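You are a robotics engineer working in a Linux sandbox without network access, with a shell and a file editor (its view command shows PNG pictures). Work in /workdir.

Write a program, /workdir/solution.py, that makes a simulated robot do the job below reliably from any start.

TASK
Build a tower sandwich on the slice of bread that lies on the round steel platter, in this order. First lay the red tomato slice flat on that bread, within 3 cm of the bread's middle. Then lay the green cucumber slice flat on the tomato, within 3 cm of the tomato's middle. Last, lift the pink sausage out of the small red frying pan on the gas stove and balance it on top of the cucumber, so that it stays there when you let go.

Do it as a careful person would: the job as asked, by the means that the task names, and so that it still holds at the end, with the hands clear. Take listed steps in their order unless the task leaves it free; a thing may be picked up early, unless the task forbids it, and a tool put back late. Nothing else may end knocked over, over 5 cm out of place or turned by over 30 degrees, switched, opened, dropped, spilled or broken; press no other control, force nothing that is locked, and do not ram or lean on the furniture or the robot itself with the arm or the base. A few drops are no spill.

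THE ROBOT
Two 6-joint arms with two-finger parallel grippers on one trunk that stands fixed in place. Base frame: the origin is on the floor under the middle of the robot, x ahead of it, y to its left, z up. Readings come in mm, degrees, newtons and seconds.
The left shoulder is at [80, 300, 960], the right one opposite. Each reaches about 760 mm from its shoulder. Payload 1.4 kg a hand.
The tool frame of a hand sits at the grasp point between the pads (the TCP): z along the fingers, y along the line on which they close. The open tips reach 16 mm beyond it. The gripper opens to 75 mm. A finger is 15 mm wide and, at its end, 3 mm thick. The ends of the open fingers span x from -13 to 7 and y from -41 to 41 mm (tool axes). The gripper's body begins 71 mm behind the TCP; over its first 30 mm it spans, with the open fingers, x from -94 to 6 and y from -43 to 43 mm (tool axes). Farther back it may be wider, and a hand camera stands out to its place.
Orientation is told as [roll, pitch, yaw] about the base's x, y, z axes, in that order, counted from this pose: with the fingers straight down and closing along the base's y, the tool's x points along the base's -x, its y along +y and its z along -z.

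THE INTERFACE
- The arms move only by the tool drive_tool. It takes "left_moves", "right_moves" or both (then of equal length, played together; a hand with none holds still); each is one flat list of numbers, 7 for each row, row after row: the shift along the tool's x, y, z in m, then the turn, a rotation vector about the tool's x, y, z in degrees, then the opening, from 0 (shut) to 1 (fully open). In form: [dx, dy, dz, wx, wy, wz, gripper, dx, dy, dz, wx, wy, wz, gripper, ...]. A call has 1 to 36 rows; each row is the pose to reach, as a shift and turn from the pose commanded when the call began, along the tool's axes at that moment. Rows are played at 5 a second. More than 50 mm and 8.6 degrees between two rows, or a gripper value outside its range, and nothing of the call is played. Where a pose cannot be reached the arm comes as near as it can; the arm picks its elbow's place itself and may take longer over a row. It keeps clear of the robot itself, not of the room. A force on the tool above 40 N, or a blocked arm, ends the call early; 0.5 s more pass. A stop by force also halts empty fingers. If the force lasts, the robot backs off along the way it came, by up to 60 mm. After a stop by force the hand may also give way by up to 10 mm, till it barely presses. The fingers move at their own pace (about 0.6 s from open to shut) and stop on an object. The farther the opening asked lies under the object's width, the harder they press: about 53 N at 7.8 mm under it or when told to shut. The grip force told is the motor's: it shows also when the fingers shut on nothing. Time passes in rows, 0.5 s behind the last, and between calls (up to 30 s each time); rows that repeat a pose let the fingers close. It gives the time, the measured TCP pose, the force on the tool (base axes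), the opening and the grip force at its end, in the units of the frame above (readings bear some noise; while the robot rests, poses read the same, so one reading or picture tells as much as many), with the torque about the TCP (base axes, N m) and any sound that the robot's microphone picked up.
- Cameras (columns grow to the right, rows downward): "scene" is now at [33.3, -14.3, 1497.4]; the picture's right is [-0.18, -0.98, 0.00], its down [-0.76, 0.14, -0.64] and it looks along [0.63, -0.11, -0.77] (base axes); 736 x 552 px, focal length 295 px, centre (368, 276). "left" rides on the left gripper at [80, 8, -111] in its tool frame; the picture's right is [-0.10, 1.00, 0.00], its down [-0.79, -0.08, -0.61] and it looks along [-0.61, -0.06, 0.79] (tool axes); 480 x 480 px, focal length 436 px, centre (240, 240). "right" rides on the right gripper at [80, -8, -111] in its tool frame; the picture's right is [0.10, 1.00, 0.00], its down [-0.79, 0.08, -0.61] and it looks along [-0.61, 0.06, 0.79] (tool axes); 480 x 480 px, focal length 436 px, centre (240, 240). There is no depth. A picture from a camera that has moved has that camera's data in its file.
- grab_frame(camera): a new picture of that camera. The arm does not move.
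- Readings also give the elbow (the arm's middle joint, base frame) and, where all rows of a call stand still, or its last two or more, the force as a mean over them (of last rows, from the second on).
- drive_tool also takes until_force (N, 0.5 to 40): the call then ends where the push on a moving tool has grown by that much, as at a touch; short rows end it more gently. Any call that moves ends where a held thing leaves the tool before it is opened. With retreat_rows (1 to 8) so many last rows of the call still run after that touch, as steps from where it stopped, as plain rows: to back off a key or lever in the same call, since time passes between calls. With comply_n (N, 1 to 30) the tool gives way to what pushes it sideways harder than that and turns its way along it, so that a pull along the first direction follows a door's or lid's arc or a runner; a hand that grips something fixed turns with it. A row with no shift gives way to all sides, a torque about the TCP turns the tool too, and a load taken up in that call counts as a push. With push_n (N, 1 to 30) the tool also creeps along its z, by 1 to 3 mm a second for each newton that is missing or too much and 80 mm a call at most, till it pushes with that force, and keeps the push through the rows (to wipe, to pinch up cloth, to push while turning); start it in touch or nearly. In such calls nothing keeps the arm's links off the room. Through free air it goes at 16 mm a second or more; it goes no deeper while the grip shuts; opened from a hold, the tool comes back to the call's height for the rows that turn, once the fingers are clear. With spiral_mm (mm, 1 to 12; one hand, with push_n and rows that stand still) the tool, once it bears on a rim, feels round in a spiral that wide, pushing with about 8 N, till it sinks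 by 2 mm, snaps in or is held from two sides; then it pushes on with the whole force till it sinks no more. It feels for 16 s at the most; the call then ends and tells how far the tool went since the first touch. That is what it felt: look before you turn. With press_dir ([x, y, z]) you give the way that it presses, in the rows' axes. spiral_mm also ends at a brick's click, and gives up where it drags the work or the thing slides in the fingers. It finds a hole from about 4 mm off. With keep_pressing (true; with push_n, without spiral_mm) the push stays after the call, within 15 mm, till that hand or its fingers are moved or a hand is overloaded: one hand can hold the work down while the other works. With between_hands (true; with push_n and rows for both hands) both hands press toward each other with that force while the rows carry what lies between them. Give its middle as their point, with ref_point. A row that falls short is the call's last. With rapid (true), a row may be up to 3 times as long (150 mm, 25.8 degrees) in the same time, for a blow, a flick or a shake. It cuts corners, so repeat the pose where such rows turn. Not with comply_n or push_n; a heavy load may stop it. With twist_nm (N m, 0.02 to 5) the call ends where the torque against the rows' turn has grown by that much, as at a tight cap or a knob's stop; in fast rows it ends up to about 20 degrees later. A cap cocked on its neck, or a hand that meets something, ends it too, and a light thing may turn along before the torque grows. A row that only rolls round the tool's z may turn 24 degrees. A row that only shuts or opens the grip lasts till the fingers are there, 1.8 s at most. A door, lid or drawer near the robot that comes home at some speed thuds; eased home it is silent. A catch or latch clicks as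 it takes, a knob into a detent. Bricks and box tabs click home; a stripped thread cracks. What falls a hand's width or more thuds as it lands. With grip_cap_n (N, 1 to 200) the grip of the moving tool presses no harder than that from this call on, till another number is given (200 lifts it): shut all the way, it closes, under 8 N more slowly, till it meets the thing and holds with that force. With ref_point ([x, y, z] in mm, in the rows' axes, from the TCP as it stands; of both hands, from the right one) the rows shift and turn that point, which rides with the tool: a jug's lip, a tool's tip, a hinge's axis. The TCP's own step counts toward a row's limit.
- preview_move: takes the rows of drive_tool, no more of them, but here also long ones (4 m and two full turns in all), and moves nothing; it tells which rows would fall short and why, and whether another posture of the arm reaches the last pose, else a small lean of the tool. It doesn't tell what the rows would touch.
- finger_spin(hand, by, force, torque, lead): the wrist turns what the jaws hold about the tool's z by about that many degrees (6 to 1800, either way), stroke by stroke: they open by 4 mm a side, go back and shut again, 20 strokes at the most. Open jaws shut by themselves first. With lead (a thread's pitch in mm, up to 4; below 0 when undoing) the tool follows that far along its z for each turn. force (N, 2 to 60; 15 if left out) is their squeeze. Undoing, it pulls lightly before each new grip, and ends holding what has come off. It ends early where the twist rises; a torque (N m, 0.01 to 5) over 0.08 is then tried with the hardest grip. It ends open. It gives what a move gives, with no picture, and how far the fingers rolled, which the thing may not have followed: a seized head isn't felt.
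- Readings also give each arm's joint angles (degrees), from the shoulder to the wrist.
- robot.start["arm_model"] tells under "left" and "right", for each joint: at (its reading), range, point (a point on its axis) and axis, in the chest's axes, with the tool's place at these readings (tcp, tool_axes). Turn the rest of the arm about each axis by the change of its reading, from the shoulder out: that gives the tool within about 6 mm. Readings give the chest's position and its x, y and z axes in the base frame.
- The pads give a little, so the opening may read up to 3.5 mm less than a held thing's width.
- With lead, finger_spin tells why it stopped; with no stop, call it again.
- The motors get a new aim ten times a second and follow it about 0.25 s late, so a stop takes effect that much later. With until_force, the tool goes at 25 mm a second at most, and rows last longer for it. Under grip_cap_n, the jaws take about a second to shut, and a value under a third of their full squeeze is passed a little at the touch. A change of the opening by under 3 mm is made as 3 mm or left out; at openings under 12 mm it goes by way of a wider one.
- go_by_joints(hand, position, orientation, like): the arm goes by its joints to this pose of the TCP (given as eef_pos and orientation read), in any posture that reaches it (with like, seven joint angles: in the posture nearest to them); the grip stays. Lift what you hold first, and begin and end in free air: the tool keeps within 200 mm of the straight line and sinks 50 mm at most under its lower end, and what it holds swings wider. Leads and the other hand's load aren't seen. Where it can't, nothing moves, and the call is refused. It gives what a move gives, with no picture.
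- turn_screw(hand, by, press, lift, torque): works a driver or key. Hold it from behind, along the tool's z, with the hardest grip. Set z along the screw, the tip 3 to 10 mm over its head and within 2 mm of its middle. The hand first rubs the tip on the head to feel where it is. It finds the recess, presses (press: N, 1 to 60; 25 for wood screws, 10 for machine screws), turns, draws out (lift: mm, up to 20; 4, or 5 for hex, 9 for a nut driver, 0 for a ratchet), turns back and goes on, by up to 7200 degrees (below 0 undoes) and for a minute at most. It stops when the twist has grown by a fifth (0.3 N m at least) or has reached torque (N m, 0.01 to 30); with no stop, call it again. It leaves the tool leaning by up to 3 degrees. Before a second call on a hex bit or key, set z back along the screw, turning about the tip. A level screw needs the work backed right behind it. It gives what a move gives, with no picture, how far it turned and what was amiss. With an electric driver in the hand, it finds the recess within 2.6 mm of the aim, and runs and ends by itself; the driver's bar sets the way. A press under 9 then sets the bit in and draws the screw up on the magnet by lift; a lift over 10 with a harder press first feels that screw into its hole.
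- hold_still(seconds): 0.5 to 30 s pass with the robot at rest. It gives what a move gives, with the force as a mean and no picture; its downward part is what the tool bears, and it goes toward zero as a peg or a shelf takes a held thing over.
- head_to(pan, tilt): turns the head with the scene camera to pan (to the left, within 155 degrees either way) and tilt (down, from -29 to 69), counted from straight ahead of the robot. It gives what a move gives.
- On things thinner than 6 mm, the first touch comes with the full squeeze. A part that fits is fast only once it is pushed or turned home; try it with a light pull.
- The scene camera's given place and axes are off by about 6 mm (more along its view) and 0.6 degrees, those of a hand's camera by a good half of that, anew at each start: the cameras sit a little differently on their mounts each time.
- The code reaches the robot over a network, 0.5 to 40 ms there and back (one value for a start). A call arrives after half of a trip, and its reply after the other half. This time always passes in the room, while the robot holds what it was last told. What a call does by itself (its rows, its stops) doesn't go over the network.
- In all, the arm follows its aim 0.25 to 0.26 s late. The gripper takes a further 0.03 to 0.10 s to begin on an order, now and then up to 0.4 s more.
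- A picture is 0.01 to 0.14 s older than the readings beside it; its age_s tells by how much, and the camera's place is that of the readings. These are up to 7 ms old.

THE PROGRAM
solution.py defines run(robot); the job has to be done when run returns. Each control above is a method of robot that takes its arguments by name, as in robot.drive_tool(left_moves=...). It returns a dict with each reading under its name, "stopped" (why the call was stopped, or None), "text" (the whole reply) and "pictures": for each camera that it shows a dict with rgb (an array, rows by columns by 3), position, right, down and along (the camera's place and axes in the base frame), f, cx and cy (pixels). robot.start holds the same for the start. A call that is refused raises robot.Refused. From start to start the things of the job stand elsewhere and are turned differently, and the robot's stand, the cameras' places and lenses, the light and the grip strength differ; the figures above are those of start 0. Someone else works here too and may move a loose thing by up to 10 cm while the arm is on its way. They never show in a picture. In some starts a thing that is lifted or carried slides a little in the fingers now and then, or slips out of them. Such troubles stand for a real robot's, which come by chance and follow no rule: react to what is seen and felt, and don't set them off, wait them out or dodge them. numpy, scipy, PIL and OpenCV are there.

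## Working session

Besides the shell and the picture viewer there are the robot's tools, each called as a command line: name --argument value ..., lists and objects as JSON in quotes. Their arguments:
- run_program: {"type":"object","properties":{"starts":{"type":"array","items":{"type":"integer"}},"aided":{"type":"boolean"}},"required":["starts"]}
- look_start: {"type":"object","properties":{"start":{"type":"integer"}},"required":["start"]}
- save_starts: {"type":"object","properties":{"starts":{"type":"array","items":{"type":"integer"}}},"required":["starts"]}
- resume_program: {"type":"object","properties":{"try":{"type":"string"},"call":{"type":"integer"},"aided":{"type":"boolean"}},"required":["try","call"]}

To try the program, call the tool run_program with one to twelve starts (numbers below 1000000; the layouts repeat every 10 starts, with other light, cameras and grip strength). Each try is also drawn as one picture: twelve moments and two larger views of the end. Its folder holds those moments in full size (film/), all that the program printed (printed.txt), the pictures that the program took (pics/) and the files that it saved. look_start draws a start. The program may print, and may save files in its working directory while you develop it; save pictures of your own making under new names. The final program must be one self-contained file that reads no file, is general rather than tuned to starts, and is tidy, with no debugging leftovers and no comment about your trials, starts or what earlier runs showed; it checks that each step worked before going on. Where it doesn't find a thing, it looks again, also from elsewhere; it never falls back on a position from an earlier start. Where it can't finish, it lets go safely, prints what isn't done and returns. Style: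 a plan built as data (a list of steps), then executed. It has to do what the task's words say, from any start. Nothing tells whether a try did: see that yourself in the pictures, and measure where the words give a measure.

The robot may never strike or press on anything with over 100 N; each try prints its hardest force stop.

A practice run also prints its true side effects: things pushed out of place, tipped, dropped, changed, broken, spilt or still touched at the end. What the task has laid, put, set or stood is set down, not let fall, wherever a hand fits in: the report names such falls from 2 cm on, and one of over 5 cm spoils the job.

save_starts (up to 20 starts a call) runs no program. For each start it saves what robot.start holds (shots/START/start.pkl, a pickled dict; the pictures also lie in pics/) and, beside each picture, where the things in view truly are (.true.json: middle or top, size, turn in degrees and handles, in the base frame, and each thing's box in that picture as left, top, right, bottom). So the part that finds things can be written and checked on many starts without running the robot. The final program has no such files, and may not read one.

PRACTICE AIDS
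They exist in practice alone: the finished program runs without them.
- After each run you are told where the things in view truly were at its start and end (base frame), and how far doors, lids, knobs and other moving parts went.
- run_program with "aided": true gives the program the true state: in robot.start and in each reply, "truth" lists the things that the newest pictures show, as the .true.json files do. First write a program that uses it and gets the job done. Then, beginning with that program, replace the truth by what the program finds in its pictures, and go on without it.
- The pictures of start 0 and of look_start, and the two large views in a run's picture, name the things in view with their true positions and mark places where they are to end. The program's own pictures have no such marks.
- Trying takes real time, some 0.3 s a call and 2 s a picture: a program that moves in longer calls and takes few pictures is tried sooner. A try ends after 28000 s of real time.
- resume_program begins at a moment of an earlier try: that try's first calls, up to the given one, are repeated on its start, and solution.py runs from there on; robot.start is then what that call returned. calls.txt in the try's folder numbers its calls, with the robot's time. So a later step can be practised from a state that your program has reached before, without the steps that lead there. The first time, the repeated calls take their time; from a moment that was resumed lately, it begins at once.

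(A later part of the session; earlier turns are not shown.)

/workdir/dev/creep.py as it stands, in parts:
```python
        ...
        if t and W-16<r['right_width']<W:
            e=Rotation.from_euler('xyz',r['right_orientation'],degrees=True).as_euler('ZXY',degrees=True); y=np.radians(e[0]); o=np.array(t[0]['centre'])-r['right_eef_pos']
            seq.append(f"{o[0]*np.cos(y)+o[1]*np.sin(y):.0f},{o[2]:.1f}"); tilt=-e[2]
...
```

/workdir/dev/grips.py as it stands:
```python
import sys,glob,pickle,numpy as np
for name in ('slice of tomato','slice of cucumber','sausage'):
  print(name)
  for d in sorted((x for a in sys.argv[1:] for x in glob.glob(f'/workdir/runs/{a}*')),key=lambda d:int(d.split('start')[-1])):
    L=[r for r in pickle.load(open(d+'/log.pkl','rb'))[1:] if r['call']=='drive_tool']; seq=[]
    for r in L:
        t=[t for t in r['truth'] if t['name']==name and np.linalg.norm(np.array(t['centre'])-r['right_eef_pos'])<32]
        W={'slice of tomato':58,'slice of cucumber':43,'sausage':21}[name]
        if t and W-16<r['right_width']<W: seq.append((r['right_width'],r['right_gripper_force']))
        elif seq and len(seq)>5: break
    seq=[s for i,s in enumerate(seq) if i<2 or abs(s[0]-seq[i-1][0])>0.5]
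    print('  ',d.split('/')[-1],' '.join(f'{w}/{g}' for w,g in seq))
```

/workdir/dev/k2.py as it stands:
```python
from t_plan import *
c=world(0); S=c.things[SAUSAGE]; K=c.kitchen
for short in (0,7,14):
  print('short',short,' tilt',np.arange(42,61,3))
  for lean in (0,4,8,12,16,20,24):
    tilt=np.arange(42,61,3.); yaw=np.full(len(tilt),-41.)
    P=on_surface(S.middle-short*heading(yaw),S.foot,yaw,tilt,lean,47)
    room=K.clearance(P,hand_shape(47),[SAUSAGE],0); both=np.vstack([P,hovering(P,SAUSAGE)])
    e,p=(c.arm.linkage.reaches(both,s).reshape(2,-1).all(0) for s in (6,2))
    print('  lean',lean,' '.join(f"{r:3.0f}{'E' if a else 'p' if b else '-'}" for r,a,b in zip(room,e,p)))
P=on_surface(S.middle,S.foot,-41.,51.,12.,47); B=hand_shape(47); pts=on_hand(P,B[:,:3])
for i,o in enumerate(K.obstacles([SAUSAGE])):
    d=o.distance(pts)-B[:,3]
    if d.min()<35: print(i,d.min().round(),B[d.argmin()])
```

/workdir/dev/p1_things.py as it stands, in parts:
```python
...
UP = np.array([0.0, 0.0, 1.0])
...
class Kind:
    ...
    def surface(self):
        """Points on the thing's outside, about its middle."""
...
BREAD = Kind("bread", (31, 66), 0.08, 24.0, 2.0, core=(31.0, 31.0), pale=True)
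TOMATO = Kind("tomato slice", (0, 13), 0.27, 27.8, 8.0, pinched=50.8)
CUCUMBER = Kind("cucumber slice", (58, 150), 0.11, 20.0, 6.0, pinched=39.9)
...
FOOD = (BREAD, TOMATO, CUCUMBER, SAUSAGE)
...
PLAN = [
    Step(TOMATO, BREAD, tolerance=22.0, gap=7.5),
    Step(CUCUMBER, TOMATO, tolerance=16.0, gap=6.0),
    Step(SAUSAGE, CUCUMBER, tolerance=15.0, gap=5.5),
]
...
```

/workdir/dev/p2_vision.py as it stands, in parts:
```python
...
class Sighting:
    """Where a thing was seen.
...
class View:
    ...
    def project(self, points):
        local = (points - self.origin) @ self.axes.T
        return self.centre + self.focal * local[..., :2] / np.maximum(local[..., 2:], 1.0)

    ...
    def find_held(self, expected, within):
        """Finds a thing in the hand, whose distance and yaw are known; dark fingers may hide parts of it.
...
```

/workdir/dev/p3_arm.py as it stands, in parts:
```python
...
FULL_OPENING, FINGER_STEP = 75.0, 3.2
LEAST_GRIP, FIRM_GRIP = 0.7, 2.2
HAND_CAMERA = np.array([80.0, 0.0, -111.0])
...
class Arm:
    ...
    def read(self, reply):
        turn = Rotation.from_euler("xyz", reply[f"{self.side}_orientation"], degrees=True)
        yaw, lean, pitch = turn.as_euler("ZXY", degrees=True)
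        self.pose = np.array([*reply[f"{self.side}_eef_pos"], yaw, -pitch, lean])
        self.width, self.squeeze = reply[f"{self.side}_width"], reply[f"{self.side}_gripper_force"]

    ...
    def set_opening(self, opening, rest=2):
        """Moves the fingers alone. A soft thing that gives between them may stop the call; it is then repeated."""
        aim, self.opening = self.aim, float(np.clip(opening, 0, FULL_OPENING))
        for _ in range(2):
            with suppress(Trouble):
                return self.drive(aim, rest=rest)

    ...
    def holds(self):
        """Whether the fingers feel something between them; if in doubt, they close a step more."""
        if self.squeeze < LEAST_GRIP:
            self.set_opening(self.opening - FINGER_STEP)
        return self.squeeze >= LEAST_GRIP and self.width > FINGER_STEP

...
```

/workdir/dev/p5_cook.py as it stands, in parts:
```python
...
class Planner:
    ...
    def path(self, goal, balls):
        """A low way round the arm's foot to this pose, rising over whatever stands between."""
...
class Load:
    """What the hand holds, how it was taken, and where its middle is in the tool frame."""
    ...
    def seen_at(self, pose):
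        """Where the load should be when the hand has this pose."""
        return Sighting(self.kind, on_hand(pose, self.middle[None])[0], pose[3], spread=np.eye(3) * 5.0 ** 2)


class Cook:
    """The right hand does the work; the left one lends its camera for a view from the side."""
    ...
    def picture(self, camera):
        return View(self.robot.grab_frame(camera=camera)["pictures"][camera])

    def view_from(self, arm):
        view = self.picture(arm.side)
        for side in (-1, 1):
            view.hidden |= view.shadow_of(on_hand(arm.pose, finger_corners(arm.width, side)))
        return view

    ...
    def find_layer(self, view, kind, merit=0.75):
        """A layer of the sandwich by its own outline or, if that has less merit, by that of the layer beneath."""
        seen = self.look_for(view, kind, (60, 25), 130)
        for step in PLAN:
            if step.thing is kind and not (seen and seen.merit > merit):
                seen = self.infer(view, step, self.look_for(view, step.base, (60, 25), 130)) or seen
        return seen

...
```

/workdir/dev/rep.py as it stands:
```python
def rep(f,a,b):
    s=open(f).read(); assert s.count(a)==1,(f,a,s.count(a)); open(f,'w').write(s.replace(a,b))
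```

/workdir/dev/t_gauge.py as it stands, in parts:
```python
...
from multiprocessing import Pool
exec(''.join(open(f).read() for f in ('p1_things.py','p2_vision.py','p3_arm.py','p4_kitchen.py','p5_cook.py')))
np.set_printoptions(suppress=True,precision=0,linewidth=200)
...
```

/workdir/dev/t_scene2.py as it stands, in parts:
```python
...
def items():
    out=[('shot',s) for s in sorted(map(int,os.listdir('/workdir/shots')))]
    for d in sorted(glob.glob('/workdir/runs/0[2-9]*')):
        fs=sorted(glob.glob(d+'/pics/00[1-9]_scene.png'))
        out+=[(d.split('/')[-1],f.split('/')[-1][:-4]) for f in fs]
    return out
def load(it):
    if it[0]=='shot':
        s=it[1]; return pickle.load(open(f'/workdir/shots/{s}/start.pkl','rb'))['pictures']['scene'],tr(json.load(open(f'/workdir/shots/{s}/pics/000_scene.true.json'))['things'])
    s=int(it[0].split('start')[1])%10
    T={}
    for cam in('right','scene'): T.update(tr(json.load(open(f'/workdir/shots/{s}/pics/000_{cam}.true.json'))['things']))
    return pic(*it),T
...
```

View /workdir/view/a.png

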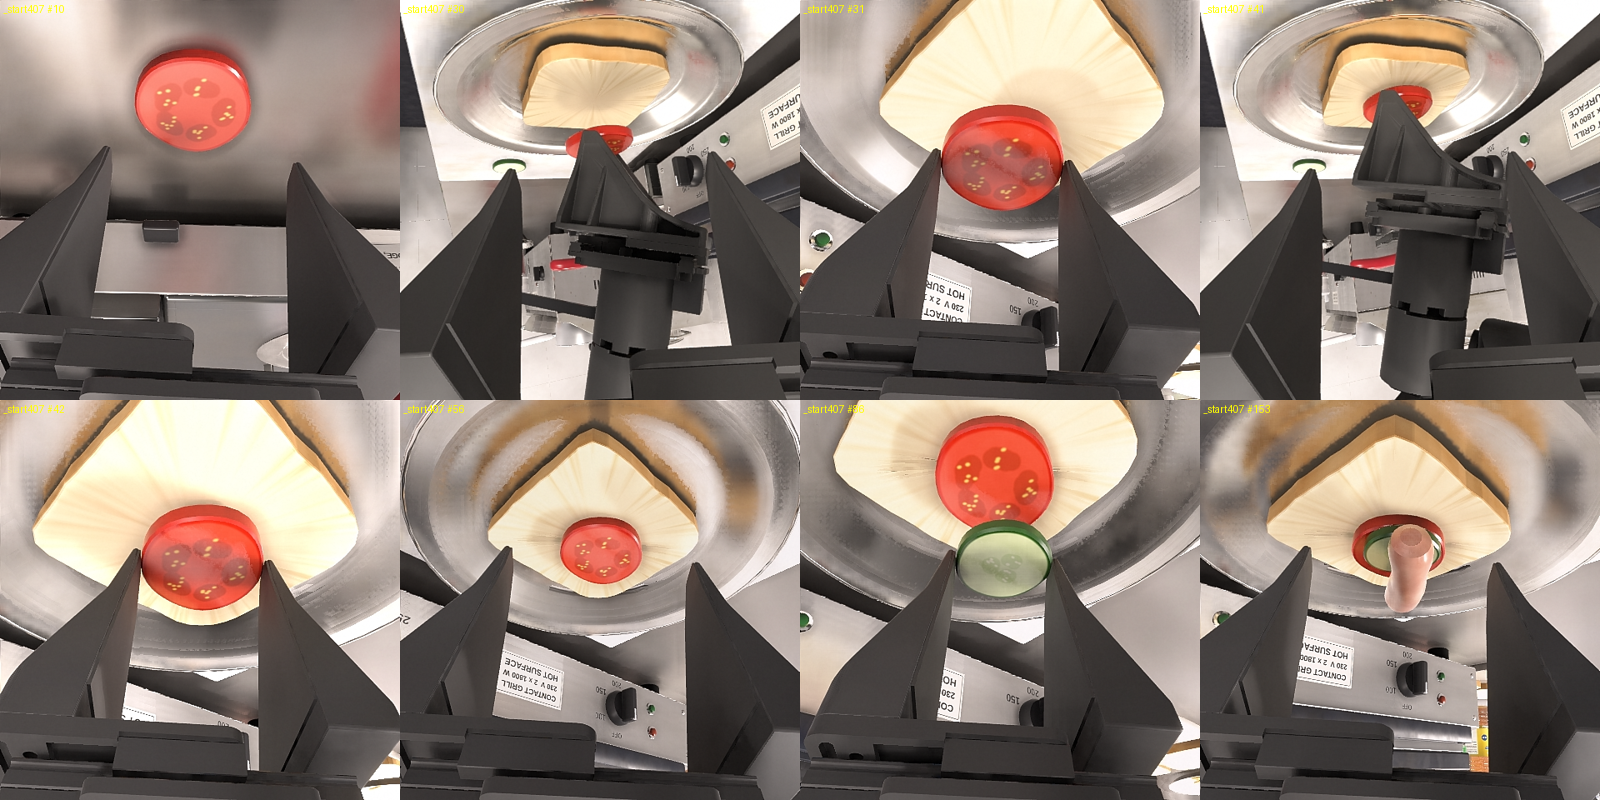

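```bash
cd /workdir/runs; ls 034_start407; grep -rl broken --include=*.txt --include=*.json . | head; cd ../dev; cat > rel2.py <<'E'
# tomato: pinch and release facts in each logged run
import sys,glob,pickle,re,numpy as np
for d in sorted(sum([glob.glob(f'/workdir/runs/{p}*') for p in sys.argv[1:]],[])):
    try: L=pickle.load(open(d+'/log.pkl','rb'))
    except: continue
    D=[r for r in L[1:] if r['call']=='drive_tool']; T={}; out=[]
    for i,r in enumerate(D):
        for t in r.get('truth') or []:
            if 'tomato' in t['name']: T['t']=t['centre']
        if 't' not in T or i+2>=len(D): continue
        a,b,c=D[i:i+3]
        if 44<a['right_width']<56 and b['right_width']>59 and np.hypot(*(np.array(T['t'])-a['right_eef_pos'])[:2])<25 and T['t'][2]>825 and a['right_gripper_force']>.5:
            held=[x for x in D[:i+1] if 40<x['right_width']<58]
            print(d.split('/')[-1].replace('_start',':'),'wmin',min(x['right_width'] for x in held),'Fmax',max(x['right_gripper_force'] for x in held),'z',T['t'][2],'dt %.1f %.1f'%(b['t']-a['t'],c['t']-b['t']),b['right_width'],c['right_width']); break
E
python3 rel2.py 02 03 | awk '{printf "%s%s",$0,(NR%2?"   |  ":"\n")}'
```

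```text
calls.txt
debug.txt
film
film.png
ga.pkl
log.pkl
pics
printed.txt
solution.py
020:0 wmin 49.7 Fmax 13.2 z 834.0 dt 1.7 1.7 61.7 73.6   |  020:1 wmin 51.1 Fmax 3.0 z 837.0 dt 2.1 1.4 61.0 73.1
020:3 wmin 47.3 Fmax 5.9 z 848.0 dt 1.9 1.1 61.2 73.1   |  020:4 wmin 41.1 Fmax 3.1 z 839.0 dt 1.6 1.3 61.4 73.6
020:5 wmin 51.0 Fmax 2.7 z 835.0 dt 1.7 1.3 62.0 74.1   |  020:6 wmin 50.6 Fmax 2.8 z 836.0 dt 1.7 1.3 61.9 73.8
020:8 wmin 51.1 Fmax 3.0 z 840.0 dt 1.7 1.1 61.8 74.0   |  020:9 wmin 51.0 Fmax 5.2 z 840.0 dt 1.8 1.3 62.0 74.0
021:0 wmin 49.7 Fmax 9.7 z 836.0 dt 1.8 1.3 61.7 73.6   |  021:3 wmin 49.9 Fmax 4.1 z 848.0 dt 1.5 1.3 61.8 73.9
021:4 wmin 49.2 Fmax 3.7 z 838.0 dt 1.5 1.4 61.0 73.3   |  021:5 wmin 50.7 Fmax 2.9 z 833.0 dt 1.5 1.3 61.7 73.8
021:8 wmin 51.1 Fmax 4.9 z 840.0 dt 1.7 1.1 62.2 74.0   |  021:9 wmin 47.8 Fmax 5.1 z 837.0 dt 1.8 1.3 61.8 73.8
022:110 wmin 51.0 Fmax 3.2 z 840.0 dt 1.8 1.3 62.0 74.0   |  022:112 wmin 46.9 Fmax 6.2 z 838.0 dt 1.7 1.3 62.1 74.0
022:113 wmin 50.8 Fmax 3.0 z 839.0 dt 1.7 1.3 61.7 73.8   |  022:114 wmin 49.2 Fmax 8.7 z 840.0 dt 1.7 1.4 62.1 74.1
022:115 wmin 49.4 Fmax 11.5 z 834.0 dt 1.7 1.3 61.5 73.5   |  022:116 wmin 49.0 Fmax 10.6 z 844.0 dt 1.7 1.4 62.1 74.1
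022:117 wmin 49.0 Fmax 11.1 z 837.0 dt 1.8 1.1 62.0 74.1   |  022:118 wmin 50.9 Fmax 7.1 z 840.0 dt 1.7 1.3 61.9 73.9
022:119 wmin 50.7 Fmax 3.0 z 839.0 dt 1.7 1.4 61.9 73.8   |  023:111 wmin 46.9 Fmax 11.9 z 989.0 dt 1.3 3.2 67.0 67.0
023:114 wmin 48.0 Fmax 4.0 z 839.0 dt 1.7 1.6 61.2 73.2   |  023:115 wmin 49.3 Fmax 4.1 z 835.0 dt 1.7 1.3 61.4 73.3
023:118 wmin 47.9 Fmax 7.8 z 839.0 dt 1.7 1.3 61.6 73.5   |  024:111 wmin 51.9 Fmax 1.6 z 840.0 dt 1.7 1.4 61.9 73.9
024:119 wmin 51.5 Fmax 2.8 z 847.0 dt 1.8 1.3 61.4 73.3   |  026:114 wmin 50.7 Fmax 3.3 z 842.0 dt 1.7 1.1 61.8 73.8
026:115 wmin 49.7 Fmax 3.7 z 838.0 dt 1.7 1.3 61.6 73.6   |  026:118 wmin 50.7 Fmax 2.7 z 840.0 dt 1.7 1.4 61.8 73.7
026:120 wmin 50.0 Fmax 3.5 z 836.0 dt 6.4 1.1 61.8 74.0   |  026:122 wmin 50.7 Fmax 3.1 z 842.0 dt 1.9 1.4 61.9 73.8
026:127 wmin 49.9 Fmax 3.8 z 835.0 dt 1.7 1.3 62.0 73.7   |  032:205 wmin 44.4 Fmax 3.8 z 847.0 dt 1.7 1.3 61.6 73.8
033:205 wmin 52.1 Fmax 7.2 z 838.0 dt 1.7 1.4 61.6 73.8   |  033:206 wmin 50.8 Fmax 1.6 z 836.0 dt 1.7 1.1 61.6 73.6
033:207 wmin 50.0 Fmax 3.5 z 839.0 dt 1.8 1.3 61.8 74.0   |  034:400 wmin 51.8 Fmax 3.8 z 839.0 dt 1.5 1.3 61.9 74.0
034:401 wmin 48.8 Fmax 3.8 z 839.0 dt 1.8 1.3 62.2 74.0   |  034:404 wmin 50.7 Fmax 3.0 z 839.0 dt 1.7 1.4 61.8 73.7
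034:405 wmin 50.8 Fmax 2.8 z 834.0 dt 1.7 1.1 61.9 73.8   |  034:407 wmin 51.1 Fmax 1.7 z 834.0 dt 6.3 6.0 62.1 74.1
034:409 wmin 50.7 Fmax 2.9 z 838.0 dt 1.6 1.3 61.8 73.8   |  034:414 wmin 52.6 Fmax 5.0 z 839.0 dt 1.7 1.3 61.8 73.7
034:415 wmin 49.9 Fmax 3.3 z 837.0 dt 1.5 1.3 62.0 73.9   |  
```

```bash
cd /workdir; printf 'def run(robot):\n    pass\n' > solution.py; sed -n '24,28p;50,54p' runs/034_start407/calls.txt | cut -c1-150
```

```text
24 41.9 s drive_tool
25 43.3 s drive_tool
26 44.4 s drive_tool
27 45.7 s drive_tool
28 47.7 s drive_tool
50 68.0 s drive_tool
51 74.3 s drive_tool
52 80.3 s drive_tool
53 82.2 s drive_tool
54 82.9 s drive_tool
```

resume_program --try "034_start407" --call 53

```text
start 407: the program ran to its end; ended at 82 s after 0 calls; force stops 0; side effects: tomato broken; picture: runs/035_start407/film.png
truly, at the start (base frame, mm): slice of tomato middle [473.0, -439.0, 804.0], turned 19.0 degrees; slice of bread middle [418.0, 23.0, 824.0]; slice of cucumber middle [370.0, -170.0, 817.0], turned 180.0 degrees; sausage middle [688.0, -298.0, 903.0]; jug lid middle [402.0, -630.0, 980.0], turned 180.0 degrees; steel platter middle [418.0, 25.0, 825.0], turned 180.0 degrees; drink jug middle [402.0, -630.0, 883.0], turned 180.0 degrees; chopping board middle [413.0, -38.0, 807.0], turned 180.0 degrees; drip tray middle [579.0, 96.0, 915.0], turned 180.0 degrees; right press dial middle [561.0, -65.0, 864.0], turned to 0.0 degrees (shut 0.0, open 240.0); stove knob middle [554.0, -525.0, 846.0], turned to 0.0 degrees (shut 0.0, open 150.0); cartridge lever middle [555.0, -457.0, 828.0], slid to 30.0 (shut 0.0, open 30.0); griddle dial middle [503.0, -745.0, 925.0], turned to 0.0 degrees (shut 0.0, open 240.0);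 milk pan middle [535.0, -710.0, 1077.0], turned -176.0 degrees; steel dish middle [407.0, -805.0, 825.0], turned -160.0 degrees; steel dish middle [408.0, -805.0, 816.0], turned 180.0 degrees
truly, at the end (base frame, mm): slice of tomato middle [419.0, 31.0, 835.0], turned 60.0 degrees; slice of bread middle [418.0, 22.0, 824.0]; slice of cucumber middle [370.0, -170.0, 817.0], turned 180.0 degrees; sausage middle [688.0, -298.0, 903.0]; steel platter middle [418.0, 25.0, 825.0], turned 180.0 degrees; chopping board middle [413.0, -38.0, 807.0], turned 180.0 degrees; right press dial middle [561.0, -65.0, 864.0], turned to 0.0 degrees (shut 0.0, open 240.0); drip tray middle [579.0, 96.0, 915.0], turned 180.0 degrees; left press dial middle [561.0, 200.0, 864.0], turned to 0.0 degrees (shut 0.0, open 240.0); slice of bread middle [669.0, 163.0, 979.0]; slice of bread middle [670.0, 163.0, 966.0]; slice of bread middle [669.0, 164.0, 991.0]; slice of bread middle [668.0, 163.0, 1004.0]; red frying pan middle [601.0, -270.0, 920.0], turned 174.0 degrees; right press lid middle [770.0, -28.0, 1058.0], turned to 20.5 degrees (shut 0.0, open 42.0); left press lid middle [767.0, 216.0, 1051.0], turned to 17.5 degrees (shut 0.0, open 42.0)
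truly, parts that move: right press dial turns from 0 (shut) to 240 (open) degrees: 0 at the start, 0 to 0 on the way, 0 at the end; stove knob turns from 0 (shut) to 150 (open) degrees: 0 at the start, 0 to 0 on the way, 0 at the end; cartridge lever slides from 0 (shut) to 30 (open) mm: 30 at the start, 30 to 30 on the way, 30 at the end; griddle dial turns from 0 (shut) to 240 (open) degrees: 0 at the start, 0 to 0 on the way, 0 at the end; left press lid turns from 0 (shut) to 42 (open) degrees: 17.5 at the start, 17.5 to 17.5 on the way, 17.5 at the end; cartridge cover turns from 0 (shut) to 92 (open) degrees: -0 at the start, -0 to -0 on the way, -0 at the end; right press lid turns from 0 (shut) to 42 (open) degrees: 20.5 at the start, 20.5 to 20.5 on the way, 20.5 at the end; left press dial turns from 0 (shut) to 240 (open) degrees: 0 at the start, 0 to 0 on the way, 0 at the end
```

resume_program --try "034_start407" --call 43

```text
start 407: the program ran to its end; ended at 64 s after 0 calls; force stops 0; side effects: tomato broken; tomato is still touched; picture: runs/036_start407/film.png
truly, at the start (base frame, mm): slice of tomato middle [473.0, -439.0, 804.0], turned 19.0 degrees; slice of bread middle [418.0, 23.0, 824.0]; slice of cucumber middle [370.0, -170.0, 817.0], turned 180.0 degrees; sausage middle [688.0, -298.0, 903.0]; jug lid middle [402.0, -630.0, 980.0], turned 180.0 degrees; steel platter middle [418.0, 25.0, 825.0], turned 180.0 degrees; drink jug middle [402.0, -630.0, 883.0], turned 180.0 degrees; chopping board middle [413.0, -38.0, 807.0], turned 180.0 degrees; drip tray middle [579.0, 96.0, 915.0], turned 180.0 degrees; right press dial middle [561.0, -65.0, 864.0], turned to 0.0 degrees (shut 0.0, open 240.0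); stove knob middle [554.0, -525.0, 846.0], turned to 0.0 degrees (shut 0.0, open 150.0); cartridge lever middle [555.0, -457.0, 828.0], slid to 30.0 (shut 0.0, open 30.0); griddle dial middle [503.0, -745.0, 925.0], turned to 0.0 degrees (shut 0.0, open 240.0); milk pan middle [535.0, -710.0, 1077.0], turned -176.0 degrees; steel dish middle [407.0, -805.0, 825.0], turned -160.0 degrees; steel dish middle [408.0, -805.0, 816.0], turned 180.0 degrees
truly, at the end (base frame, mm): slice of tomato middle [418.0, 29.0, 840.0], turned 60.0 degrees; slice of bread middle [418.0, 23.0, 824.0]; slice of cucumber middle [370.0, -170.0, 817.0], turned 180.0 degrees; sausage middle [688.0, -298.0, 903.0]; steel platter middle [418.0, 25.0, 825.0], turned 180.0 degrees; chopping board middle [413.0, -38.0, 807.0], turned 180.0 degrees; right press dial middle [561.0, -65.0, 864.0], turned to 0.0 degrees (shut 0.0, open 240.0); drip tray middle [579.0, 96.0, 915.0], turned 180.0 degrees; left press dial middle [561.0, 200.0, 864.0], turned to 0.0 degrees (shut 0.0, open 240.0); slice of bread middle [669.0, 163.0, 979.0]; slice of bread middle [670.0, 163.0, 966.0]; slice of bread middle [669.0, 164.0, 991.0]; slice of bread middle [668.0, 163.0, 1004.0]; red frying pan middle [601.0, -270.0, 920.0], turned 174.0 degrees; right press lid middle [770.0, -28.0, 1058.0], turned to 20.5 degrees (shut 0.0, open 42.0); left press lid middle [767.0, 216.0, 1051.0], turned to 17.5 degrees (shut 0.0, open 42.0)
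truly, parts that move: right press dial turns from 0 (shut) to 240 (open) degrees: 0 at the start, 0 to 0 on the way, 0 at the end; stove knob turns from 0 (shut) to 150 (open) degrees: 0 at the start, 0 to 0 on the way, 0 at the end; cartridge lever slides from 0 (shut) to 30 (open) mm: 30 at the start, 30 to 30 on the way, 30 at the end; griddle dial turns from 0 (shut) to 240 (open) degrees: 0 at the start, 0 to 0 on the way, 0 at the end; left press lid turns from 0 (shut) to 42 (open) degrees: 17.5 at the start, 17.5 to 17.5 on the way, 17.5 at the end; cartridge cover turns from 0 (shut) to 92 (open) degrees: -0 at the start, -0 to -0 on the way, -0 at the end; right press lid turns from 0 (shut) to 42 (open) degrees: 20.5 at the start, 20.5 to 20.5 on the way, 20.5 at the end; left press dial turns from 0 (shut) to 240 (open) degrees: 0 at the start, 0 to 0 on the way, 0 at the end
```

resume_program --try "034_start407" --call 25

```text
start 407: the program ran to its end; ended at 43 s after 0 calls; force stops 0; side effects: tomato is still touched; picture: runs/037_start407/film.png
truly, at the start (base frame, mm): slice of tomato middle [473.0, -439.0, 804.0], turned 19.0 degrees; slice of bread middle [418.0, 23.0, 824.0]; slice of cucumber middle [370.0, -170.0, 817.0], turned 180.0 degrees; sausage middle [688.0, -298.0, 903.0]; jug lid middle [402.0, -630.0, 980.0], turned 180.0 degrees; steel platter middle [418.0, 25.0, 825.0], turned 180.0 degrees; drink jug middle [402.0, -630.0, 883.0], turned 180.0 degrees; chopping board middle [413.0, -38.0, 807.0], turned 180.0 degrees; drip tray middle [579.0, 96.0, 915.0], turned 180.0 degrees; right press dial middle [561.0, -65.0, 864.0], turned to 0.0 degrees (shut 0.0, open 240.0); stove knob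 middle [554.0, -525.0, 846.0], turned to 0.0 degrees (shut 0.0, open 150.0); cartridge lever middle [555.0, -457.0, 828.0], slid to 30.0 (shut 0.0, open 30.0); griddle dial middle [503.0, -745.0, 925.0], turned to 0.0 degrees (shut 0.0, open 240.0); milk pan middle [535.0, -710.0, 1077.0], turned -176.0 degrees; steel dish middle [407.0, -805.0, 825.0], turned -160.0 degrees; steel dish middle [408.0, -805.0, 816.0], turned 180.0 degrees
truly, at the end (base frame, mm): slice of tomato middle [473.0, -441.0, 804.0], turned 19.0 degrees; slice of bread middle [418.0, 23.0, 824.0]; slice of cucumber middle [370.0, -170.0, 817.0], turned 180.0 degrees; sausage middle [688.0, -298.0, 903.0]; cartridge lever middle [555.0, -457.0, 828.0], slid to 30.0 (shut 0.0, open 30.0); steel platter middle [418.0, 25.0, 825.0], turned 180.0 degrees; left press dial middle [561.0, 200.0, 864.0], turned to 0.0 degrees (shut 0.0, open 240.0); drip tray middle [579.0, 96.0, 915.0], turned 180.0 degrees; gas stove middle [701.0, -379.0, 844.0], turned 180.0 degrees; chopping board middle [413.0, -38.0, 807.0], turned 180.0 degrees; cartridge cover middle [700.0, -521.0, 883.0], turned to -0.0 degrees (shut 0.0, open 92.0); red frying pan middle [601.0, -270.0, 920.0], turned 174.0 degrees; slice of bread middle [669.0, 163.0, 979.0]; slice of bread middle [670.0, 163.0, 966.0]; slice of bread middle [669.0, 164.0, 991.0]; slice of bread middle [668.0, 163.0, 1004.0]
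truly, parts that move: right press dial turns from 0 (shut) to 240 (open) degrees: 0 at the start, 0 to 0 on the way, 0 at the end; stove knob turns from 0 (shut) to 150 (open) degrees: 0 at the start, 0 to 0 on the way, 0 at the end; cartridge lever slides from 0 (shut) to 30 (open) mm: 30 at the start, 30 to 30 on the way, 30 at the end; griddle dial turns from 0 (shut) to 240 (open) degrees: 0 at the start, 0 to 0 on the way, 0 at the end; left press lid turns from 0 (shut) to 42 (open) degrees: 17.5 at the start, 17.5 to 17.5 on the way, 17.5 at the end; cartridge cover turns from 0 (shut) to 92 (open) degrees: -0 at the start, -0 to -0 on the way, -0 at the end; left press dial turns from 0 (shut) to 240 (open) degrees: 0 at the start, 0 to 0 on the way, 0 at the end
```

resume_program --try "034_start407" --call 27

```text
start 407: the program ran to its end; ended at 46 s after 0 calls; force stops 0; side effects: tomato broken; tomato is still touched; picture: runs/038_start407/film.png
truly, at the start (base frame, mm): slice of tomato middle [473.0, -439.0, 804.0], turned 19.0 degrees; slice of bread middle [418.0, 23.0, 824.0]; slice of cucumber middle [370.0, -170.0, 817.0], turned 180.0 degrees; sausage middle [688.0, -298.0, 903.0]; jug lid middle [402.0, -630.0, 980.0], turned 180.0 degrees; steel platter middle [418.0, 25.0, 825.0], turned 180.0 degrees; drink jug middle [402.0, -630.0, 883.0], turned 180.0 degrees; chopping board middle [413.0, -38.0, 807.0], turned 180.0 degrees; drip tray middle [579.0, 96.0, 915.0], turned 180.0 degrees; right press dial middle [561.0, -65.0, 864.0], turned to 0.0 degrees (shut 0.0, open 240.0); stove knob middle [554.0, -525.0, 846.0], turned to 0.0 degrees (shut 0.0, open 150.0); cartridge lever middle [555.0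, -457.0, 828.0], slid to 30.0 (shut 0.0, open 30.0); griddle dial middle [503.0, -745.0, 925.0], turned to 0.0 degrees (shut 0.0, open 240.0); milk pan middle [535.0, -710.0, 1077.0], turned -176.0 degrees; steel dish middle [407.0, -805.0, 825.0], turned -160.0 degrees; steel dish middle [408.0, -805.0, 816.0], turned 180.0 degrees
truly, at the end (base frame, mm): slice of tomato middle [473.0, -441.0, 804.0], turned 19.0 degrees; slice of bread middle [418.0, 23.0, 824.0]; slice of cucumber middle [370.0, -170.0, 817.0], turned 180.0 degrees; sausage middle [688.0, -298.0, 903.0]; cartridge lever middle [555.0, -457.0, 828.0], slid to 30.0 (shut 0.0, open 30.0); stove knob middle [554.0, -525.0, 846.0], turned to 0.0 degrees (shut 0.0, open 150.0); steel platter middle [418.0, 25.0, 825.0], turned 180.0 degrees; drink jug middle [402.0, -630.0, 883.0], turned 180.0 degrees; left press dial middle [561.0, 200.0, 864.0], turned to 0.0 degrees (shut 0.0, open 240.0); drip tray middle [579.0, 96.0, 915.0], turned 180.0 degrees; gas stove middle [701.0, -379.0, 844.0], turned 180.0 degrees; cartridge cover middle [700.0, -521.0, 883.0], turned to -0.0 degrees (shut 0.0, open 92.0); chopping board middle [413.0, -38.0, 807.0], turned 180.0 degrees; jug lid middle [402.0, -630.0, 980.0], turned 180.0 degrees; red frying pan middle [601.0, -270.0, 920.0], turned 174.0 degrees; slice of bread middle [669.0, 163.0, 979.0]
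truly, parts that move: right press dial turns from 0 (shut) to 240 (open) degrees: 0 at the start, 0 to 0 on the way, 0 at the end; stove knob turns from 0 (shut) to 150 (open) degrees: 0 at the start, 0 to 0 on the way, 0 at the end; cartridge lever slides from 0 (shut) to 30 (open) mm: 30 at the start, 30 to 30 on the way, 30 at the end; griddle dial turns from 0 (shut) to 240 (open) degrees: 0 at the start, 0 to 0 on the way, 0 at the end; left press dial turns from 0 (shut) to 240 (open) degrees: 0 at the start, 0 to 0 on the way, 0 at the end; cartridge cover turns from 0 (shut) to 92 (open) degrees: -0 at the start, -0 to -0 on the way, -0 at the end
```

```bash
cd /workdir/dev; head -3 k1.py k2.py grips.py grips2.py slip.py slip2.py creep.py | cut -c1-160; cat > pin.py <<'E'
# pinch sequences: pin.py tomato|cucumber RUNS
import sys,glob,pickle,re,numpy as np
from scipy.spatial.transform import Rotation
name=sys.argv[1]; hi={'tomato':61,'cucumber':51,'sausage':27}[name]
for d in sorted(sum([glob.glob(f'/workdir/runs/{p}*') for p in sys.argv[2:]],[])):
    try: L=pickle.load(open(d+'/log.pkl','rb'))
    except: continue
    D=[r for r in L[1:] if r['call']=='drive_tool']; T=None; seq=[]; st=0
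    for i,r in enumerate(D):
        for t in r.get('truth') or []:
            if name in t['name']: T=np.array(t['centre'])
        if T is None: continue
        p=np.array(r['right_eef_pos']); w=r['right_width']
        if st==0 and w<hi and np.hypot(*(T-p)[:2])<35 and p[2]-T[2]<45: st=1; z0=p[2]; y,l,pt=Rotation.from_euler('xyz',r['right_orientation'],degrees=True).as_euler('ZXY',degrees=True); T0=T
        if st==1:
            if p[2]>z0+8: seq.append('^'); st=2; k=0
        if st==2:
            k+=1
            if k>2 or w>hi: break
        if st: seq.append(f"{w:.1f}/{r['right_gripper_force']:.1f}"+('!' if r['stopped'] else ''))
    if st: print(d.split('/')[-1].replace('_start',':'),f't{-pt:.0f}',*seq[1:])
E
python3 pin.py tomato 024 026 027 028 029 03 | cut -c1-150
```

```text
==> k1.py <==
from base import *
s=pickle.load(open('../shots/0/start.pkl','rb'))
K=Kin(s,'right')

==> k2.py <==
from t_plan import *
c=world(0); S=c.things[SAUSAGE]; K=c.kitchen
for short in (0,7,14):

==> grips.py <==
import sys,glob,pickle,numpy as np
for name in ('slice of tomato','slice of cucumber','sausage'):
  print(name)

==> grips2.py <==
import sys,glob,pickle
for d in sorted(glob.glob(f'/workdir/runs/{sys.argv[1]}*')):
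    D=[r for r in pickle.load(open(d+'/log.pkl','rb'))[1:] if r['call']=='drive_tool']; out=[]

==> slip.py <==
import sys,glob,pickle,numpy as np
for d in sorted(x for a in sys.argv[1:] for x in glob.glob(f'/workdir/runs/{a}*')):
    try: L=[r for r in pickle.load(open(d+'/log.pkl','rb'))[1:] if r['call']=='drive_tool']

==> slip2.py <==
import sys,glob,pickle,re,numpy as np
for d in sorted(glob.glob('/workdir/runs/0[12]*')):
    try: L=pickle.load(open(d+'/log.pkl','rb'))[1:]

==> creep.py <==
import sys,glob,pickle,numpy as np
from scipy.spatial.transform import Rotation
name={'t':'slice of tomato','c':'slice of cucumber'}[sys.argv[1]]
024:111 t21 55.1/0.5! 52.7/1.2 ^ 51.9/0.7 51.9/0.7
024:119 t0 55.1/0.5! 51.5/1.4! ^ 51.5/1.7 51.5/2.6
026:114 t22 57.0/0.7 53.1/1.0! 53.4/1.1 50.7/3.3! 50.7/3.0 ^ 50.7/2.3 50.7/2.2
026:115 t13 56.9/0.1 54.7/1.9! 54.1/0.7 49.7/3.3 ^ 49.7/3.5 49.7/3.3
026:118 t1 57.0/0.4 54.1/2.2 50.7/2.7! 50.7/1.8 ^ 50.7/1.7 50.7/1.9
026:120 t12 57.0/0.5 52.4/1.5 50.0/2.9 ^ 50.0/2.5 50.0/2.9
026:122 t0 57.1/0.3 53.4/1.4! 53.4/1.3 50.7/2.8! 50.7/3.1 ^ 50.7/2.7 50.7/2.3
026:127 t12 56.9/0.3 52.3/2.2! 52.3/2.2 49.9/2.9 ^ 49.9/3.0 49.9/2.8
032:205 t15 57.0/0.4 53.9/1.0 48.3/3.8 ^ 50.4/0.1 47.2/0.0
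033:205 t15 57.0/0.5 52.1/7.2 ^ 53.5/1.6 53.5/0.7
033:206 t10 56.8/0.5 54.0/0.8 50.8/1.6 ^ 50.8/1.0 50.8/1.1
033:207 t15 57.0/0.0 52.2/1.8 50.0/3.1 ^ 50.0/3.2 50.0/2.9
034:400 t13 57.6/1.6 51.8/3.8 ^ 54.0/1.2 54.0/1.0
034:401 t30 57.0/0.2 52.5/1.1 48.8/3.3 ^ 49.2/3.5 49.2/2.9
034:404 t23 57.2/1.0 53.4/1.0! 53.4/1.2 50.7/2.5! 50.7/2.9 ^ 50.7/2.1 50.7/2.4
034:405 t13 57.2/0.7 53.3/1.2! 53.3/1.3 50.8/2.4! 50.8/2.8 ^ 50.8/1.5 50.8/2.6
034:407 t18 57.0/0.3 53.1/1.7! 53.1/1.1 51.1/1.7 ^ 51.1/0.9 51.1/1.4
034:409 t1 57.1/0.8 53.3/1.6! 53.3/1.9 50.7/2.6! 50.7/2.2 ^ 50.7/2.1 50.7/2.1
034:414 t19 57.2/0.7 52.6/5.0 ^ 53.8/1.2 53.8/1.8
034:415 t13 57.2/0.8 52.4/2.3! 52.6/1.6 50.2/3.0 ^ 49.9/3.0 49.9/2.8
```

```bash
cd /workdir/dev; python3 pin.py cucumber 024 026 03 | cut -c1-150;  python3 pin.py sausage 026 03 | cut -c1-150; python3 - <<'E'
import glob,pickle,numpy as np
e=[];h=[]
for f in glob.glob('/workdir/runs/034*/log.pkl'):
    D=[r for r in pickle.load(open(f,'rb'))[1:] if r['call']=='drive_tool']
    e+=[r['left_gripper_force'] for r in D]
    for a,b in zip(D,D[1:]):
        if a['right_width']==b['right_width'] and 48<a['right_width']<55: h.append(b['right_gripper_force']-a['right_gripper_force'])
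e=np.array(e); print('empty',e.mean(),np.quantile(e,[.5,.9,.99,1]),'held sd',np.std(h)/2**.5)
E
```

```text
024:111 t16 42.9/0.1 39.3/4.5! ^ 39.3/5.1 39.3/5.5
024:119 t1 43.4/0.1 40.0/3.3! ^ 40.0/3.0 40.0/3.1
026:114 t22 46.8/0.1 42.6/0.0 40.2/2.8 ^ 40.2/2.4 40.2/2.5
026:115 t13 46.5/0.1 43.6/0.3 40.0/3.0 ^ 40.0/3.5 40.0/3.3
026:118 t0 46.7/0.1 42.8/0.0 40.3/3.0 ^ 40.3/2.4 40.3/3.0
026:120 t13 45.9/0.1 42.9/0.0 39.2/5.2! 39.2/4.7 ^ 39.2/4.8 39.2/5.4
026:122 t0 46.9/0.1 42.8/0.0 40.5/3.6 ^ 40.5/3.3 40.5/3.1
026:127 t13 45.6/0.0 42.9/0.1 39.0/6.7! 39.0/7.0 ^ 39.0/6.3 39.0/6.7
032:205 t15 46.5/0.1 42.7/0.0 39.2/6.0 ^ 39.2/5.5 39.2/5.3
033:205 t15 46.5/0.1 42.7/0.0 38.8/5.9 ^ 38.8/6.0 38.8/6.4
033:206 t16 46.4/0.0 43.6/0.0 40.0/1.7! 40.0/1.9 ^ 40.0/1.8 40.0/1.9
033:207 t13 45.9/0.1 42.9/0.2 40.3/2.3 ^ 40.3/2.1 40.3/2.0
034:400 t16 46.1/0.0 42.8/0.1 39.1/6.0! 39.1/5.7 ^ 39.1/6.2 39.1/6.0
034:401 t13 46.2/0.2 42.9/0.3 39.2/5.0! 39.2/5.4 ^ 39.2/5.2 39.2/5.0
034:404 t22 46.7/1.0 42.8/0.0 40.3/2.2 ^ 40.3/2.8 40.3/2.1
034:405 t19 46.8/1.0 42.8/0.3 40.0/0.9 ^ 40.0/1.1 40.0/0.7
034:407 t16 46.0/0.2 43.0/0.1 39.1/6.8! 39.1/7.2 ^ 39.1/6.9 39.1/6.9
034:409 t-0 46.7/0.1 42.9/0.1 40.2/3.4 ^ 40.2/2.7 40.2/2.8
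034:414 t22 46.7/0.0 42.8/0.0 39.1/4.9! 39.1/5.4 ^ 39.1/5.9 39.1/5.3
034:415 t15 46.0/0.1 42.9/0.1 40.3/2.3 ^ 40.3/2.1 39.8/0.1!
026:114 t61 21.9/0.0 19.2/1.0 15.6/2.2 ^ 15.3/2.0 15.3/1.9
026:115 t61 22.0/0.2 17.2/1.6 14.7/2.5 ^ 14.6/2.2 14.6/2.0
026:118 t22 22.0/0.1 19.2/1.3 15.6/2.3 ^ 15.6/1.2 15.6/1.8
026:120 t59 21.9/0.1 19.2/0.9 14.3/2.7 ^ 14.3/2.8 14.3/1.8
026:122 t30 22.1/0.6 18.4/1.1 15.6/1.7 ^ 15.6/1.4 15.6/1.2
026:127 t49 21.8/0.1 19.1/1.1 14.0/2.4 ^ 14.0/1.9 14.0/2.0
032:205 t61 22.0/0.0 19.2/0.2 14.3/2.2 ^ 14.3/1.5 14.3/1.7
033:205 t62 22.0/0.0 19.6/0.8 14.0/3.1 ^ 14.0/2.5 14.0/2.2
033:206 t48 22.0/0.2 20.0/0.1 14.4/2.6 ^ 14.0/2.3 14.0/2.0
033:207 t52 21.8/0.2 17.0/1.1 14.8/2.4 ^ 14.4/1.8 14.4/2.1
034:400 t58 22.0/0.1 19.1/1.1 14.6/3.3 ^ 14.4/2.3 14.2/1.8
034:401 t56 20.4/0.3 17.4/1.4 14.8/2.5 ^ 14.8/1.9 14.8/2.6
034:404 t58 22.0/0.1 19.2/0.7 15.6/1.9 ^ 15.4/1.4 15.4/1.3
034:405 t62 22.0/0.1 18.4/0.9 15.5/2.1 ^ 15.5/1.4 15.5/1.5
034:407 t45 22.1/0.1 19.1/0.9 14.5/2.2 ^ 14.5/1.5 14.5/1.2
034:409 t34 22.1/0.0 18.2/0.9 15.5/2.3 ^ 15.4/1.6 15.4/1.5
034:414 t60 22.0/0.4 19.4/1.1 16.9/0.7 ^ 14.2/1.7 14.2/2.1
034:415 t62 20.9/0.1 18.3/1.6 15.4/1.8 ^ 15.4/1.3 15.4/1.7
empty 0.05672797676669893 [0.1 0.1 0.2 0.3] held sd 0.3038131847848591
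```

```bash
cd /workdir/dev; cat > tilt.py <<'E'
# tilt of the held slice in carry
import sys,glob,pickle,numpy as np
for d in sorted(sum([glob.glob(f'/workdir/runs/{p}*') for p in sys.argv[2:]],[])):
    try: L=pickle.load(open(d+'/log.pkl','rb'))
    except: continue
    o=[];lo,hi={'tomato':(44,56.5),'cucumber':(35,42)}[sys.argv[1]]
    for r in L[1:]:
        if r['call']=='drive_tool' and lo<r['right_width']<hi:
            for t in r.get('truth') or []:
                if sys.argv[1] in t['name'] and t['centre'][2]>826 and np.hypot(*(np.array(t['centre'])-r['right_eef_pos'])[:2])<30: o.append((t.get('tilt',0),r['right_gripper_force'],r['right_width']))
    if o: o=np.array(o); print(d.split('/')[-1].replace('_start',':'),f'w{o[-1,2]} F{o[:,1].mean():.1f} tilt {o[0,0]:.0f} {o[min(1,len(o)-1),0]:.0f} {o[-1,0]:.0f}',end=' | ')
E
python3 tilt.py tomato 024 026 03; echo; echo; python3 tilt.py cucumber 026 03
```

```text
024:111 w46.3 F1.0 tilt 1 3 0 | 024:119 w46.0 F1.9 tilt 1 1 0 | 026:114 w46.2 F2.2 tilt 1 1 0 | 026:115 w46.1 F2.9 tilt 2 1 0 | 026:118 w46.2 F2.1 tilt 1 2 2 | 026:120 w46.2 F2.7 tilt 2 1 0 | 026:122 w46.2 F2.5 tilt 2 1 0 | 026:127 w46.0 F2.9 tilt 2 1 0 | 032:205 w46.2 F1.5 tilt 2 1 0 | 033:205 w45.8 F0.9 tilt 1 2 0 | 033:206 w46.0 F1.2 tilt 2 1 0 | 033:207 w46.2 F1.2 tilt 2 1 8 | 034:400 w46.1 F0.9 tilt 0 2 0 | 034:401 w46.2 F3.2 tilt 2 3 0 | 034:404 w46.2 F2.3 tilt 1 1 0 | 034:405 w46.4 F2.1 tilt 2 1 0 | 034:407 w46.0 F1.0 tilt 2 1 0 | 034:409 w46.2 F2.2 tilt 2 3 0 | 034:414 w46.2 F1.0 tilt 2 1 0 | 034:415 w46.2 F2.5 tilt 2 1 0 | 

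026:114 w37.5 F2.3 tilt 1 5 0 | 026:115 w36.7 F2.8 tilt 1 1 0 | 026:118 w37.4 F2.5 tilt 1 1 0 | 026:120 w37.3 F4.5 tilt 1 1 0 | 026:122 w37.4 F2.6 tilt 1 1 0 | 026:127 w37.1 F5.5 tilt 2 0 0 | 032:205 w37.1 F4.6 tilt 1 1 0 | 033:205 w36.4 F5.2 tilt 2 2 0 | 033:206 w37.2 F1.6 tilt 1 2 0 | 033:207 w36.6 F3.3 tilt 1 1 2 | 034:400 w37.3 F5.1 tilt 1 1 0 | 034:401 w36.6 F4.5 tilt 2 2 0 | 034:404 w37.4 F2.1 tilt 1 2 0 | 034:405 w37.4 F1.3 tilt 2 3 0 | 034:407 w37.5 F5.6 tilt 2 1 0 | 034:409 w37.4 F2.5 tilt 1 4 0 | 034:414 w37.2 F5.2 tilt 1 1 0 | 034:415 w37.4 F2.0 tilt 2 5 0 | 
```

```bash
cd /workdir/dev; cat > /tmp/e.py <<'E'
import sys; sys.path.insert(0,'/workdir/dev')
from rep import rep
rep('p1_things.py','pinched=50.8','pinched=54.0')
rep('p3_arm.py','LEAST_GRIP, FIRM_GRIP = 0.7, 2.2','LEAST_GRIP, FIRM_GRIP = 0.55, 2.2')
rep('p3_arm.py','''        """Whether the fingers feel something between them; if in doubt, they close a step more."""
        if self.squeeze < LEAST_GRIP:
            self.set_opening(self.opening - FINGER_STEP)
''','''        """Whether the fingers feel something between them; if several readings deny it, they close a step more."""
        for closing in (0, 0, 0, FINGER_STEP):
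            if self.squeeze < LEAST_GRIP:
                self.set_opening(self.opening - closing)
''')
E
python3 /tmp/e.py; python3 t_gauge.py tom 034 | cut -c1-200; cat > show_side.py <<'E'
# overlays of the side gauge: show_side.py KIND RUN_start...
import sys,glob,pickle
from PIL import Image
exec(''.join(open(f).read() for f in ('p1_things.py','p2_vision.py','p3_arm.py','p4_kitchen.py','p5_cook.py')))
np.set_printoptions(suppress=True,precision=1,linewidth=200)
K={k.name:k for k in FOOD}; T=[]
def draw(im,v,s,col):
    P=s.middle+Rotation.from_euler('z',s.yaw,degrees=True).apply(s.kind.surface()); h=cv2.convexHull((v.project(P)*2+.5).astype(np.float32)); cv2.polylines(im,[np.rint(h).astype(np.int32)],True,col,1)
for d in sys.argv[2:]:
    d='/workdir/runs/'+d; L=pickle.load(open(d+'/log.pkl','rb')); G=pickle.load(open(d+'/ga.pkl','rb'))
    pics={r['n']:r for r in L[1:] if r['call']=='grab_frame'}
    class R:
        start=L[0]
        def grab_frame(s,camera): return pics[max(n for n in pics if n<=s.n and camera in pics[n]['pictures'])]
    r=R(); c=Cook(r)
    for g in G:
        kind=K[g['load'][0]]
        if not kind.name.startswith(sys.argv[1]) or g['cam']!='side': continue
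        base=FOOD[FOOD.index(kind)-1]; tr=g['truth']
        r.n=g['n']; c.arm.pose,c.arm.width,c.left_arm.pose=g['pose'],g['width'],g['left']
        c.load=Load(kind,g['load'][1],g['load'][2]); c.done=set(PLAN[:FOOD.index(kind)-1])
        c.things.clear(); c.things.update({K[k]:Sighting(K[k],v.copy()) for k,v in g['things'].items() if k in K})
        c.offsets={s:tr[s.thing.name]-tr[s.base.name]-UP*(5.5 if s.thing is TOMATO else 0) for s in c.done}
        v=c.view_from(c.left_arm); b=c.find_layer(v,base,0); h=v.find_held(c.load.seen_at(c.arm.pose),60)
        im=cv2.resize(r.grab_frame('left')['pictures']['left']['rgb'],None,fx=2,fy=2)
        if b: draw(im,v,b,(0,0,255))
        if h: draw(im,v,h,(0,255,0))
        print(d[-12:],'base',b and (b.middle-tr[base.name],round(b.match,2),round(b.merit,2)),'held',h and h.middle-tr[kind.name])
        u=(v.project(b.middle)*2).astype(int); im=np.pad(im,((300,300),(300,300),(0,0))); T.append(im[u[1]+140:u[1]+540,u[0]+80:u[0]+520]); break
T+=[T[0]*0]*(-len(T)%4); Image.fromarray(np.vstack([np.hstack(T[i:i+4]) for i in range(0,len(T),4)])).save('/workdir/view/a.png')
E
python3 show_side.py tom 034_start407 034_start405 034_start400 034_start409
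```

```text
034_start400 t14 | s[-2,-5,-7].4 a[-1,4,12].7=(5,3,-3) s[-0,-5,-7].4 a[-0,4,10].7=(3,2,-2)
034_start401 t31 | s[-4,-3,9].5 a[3,2,3].5=(5,-2,-3) s[-3,-5,8].4 a[2,1,4].3=(4,-1,-4)
034_start404 t23 | s[4,-3,4].4 a[-0,2,6].7=(-0,1,-1) s[1,-5,5].4 a[-1,3,7].7=(2,2,-2)
034_start405 t13 | s[-2,2,24].3 a[1,4,14].6=(2,-3,-1) s[-0,-4,25].3 a[-1,1,13].6=(2,-0,-5) s[-0,-5,25].3 a[-2,1,12].6=(2,0,-6)
034_start407 t18 | s[0,-14,-26].4 a[1,1,9].7=(5,4,-10) s[-2,-14,-26].3 a[-3,-0,6].7=(5,7,-10) s[-2,-14,-25].3 a[-1,2,9].7=(7,3,-9)
034_start409 t2 | s[0,-2,5].4 a[-3,2,5].6=(1,3,-1) s[-0,-3,4].3 a[-2,1,5].7=(2,2,-3)
034_start414 t19 | s[3,-3,7].4 a[-1,3,5].7=(0,2,-1) s[1,-5,9].4 a[-1,2,5].7=(2,2,-2)
034_start415 t14 | s[-1,-1,17].4 a[-1,5,5].6=(3,1,-0) s[-1,-4,18].3 a[-1,4,6].6=(3,1,-2)
side 18 mean [-0.5 -5.1  3.9] sd [ 1.9  4.4 16. ] max [ 4.1 14.4 26.2]
above 18 mean [-0.5  2.2  7.5] sd [1.6 1.3 3.2] max [ 3.5  4.5 13.6]
all 10 mean [ 3.2  1.8 -4.6] sd [1.6 2.1 2.8] max [6.6 7.  9.7]
034_start407 base (array([-10. ,  32.3,  18.2]), np.float64(0.94), np.float64(0.7)) held [ 1.3  4.9 12. ]
034_start405 base (array([-2. , -7.3,  5.6]), np.float64(0.97), np.float64(0.82)) held [-12.2  12.2   9.4]
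034_start400 base (array([ -5.2,  10.9, -14. ]), np.float64(1.0), np.float64(0.84)) held [ -3.6   2.1 -18.7]
034_start409 base (array([-0.7, -4.1, 17.5]), np.float64(0.97), np.float64(0.81)) held [-1.8 -1.2 15.9]
```

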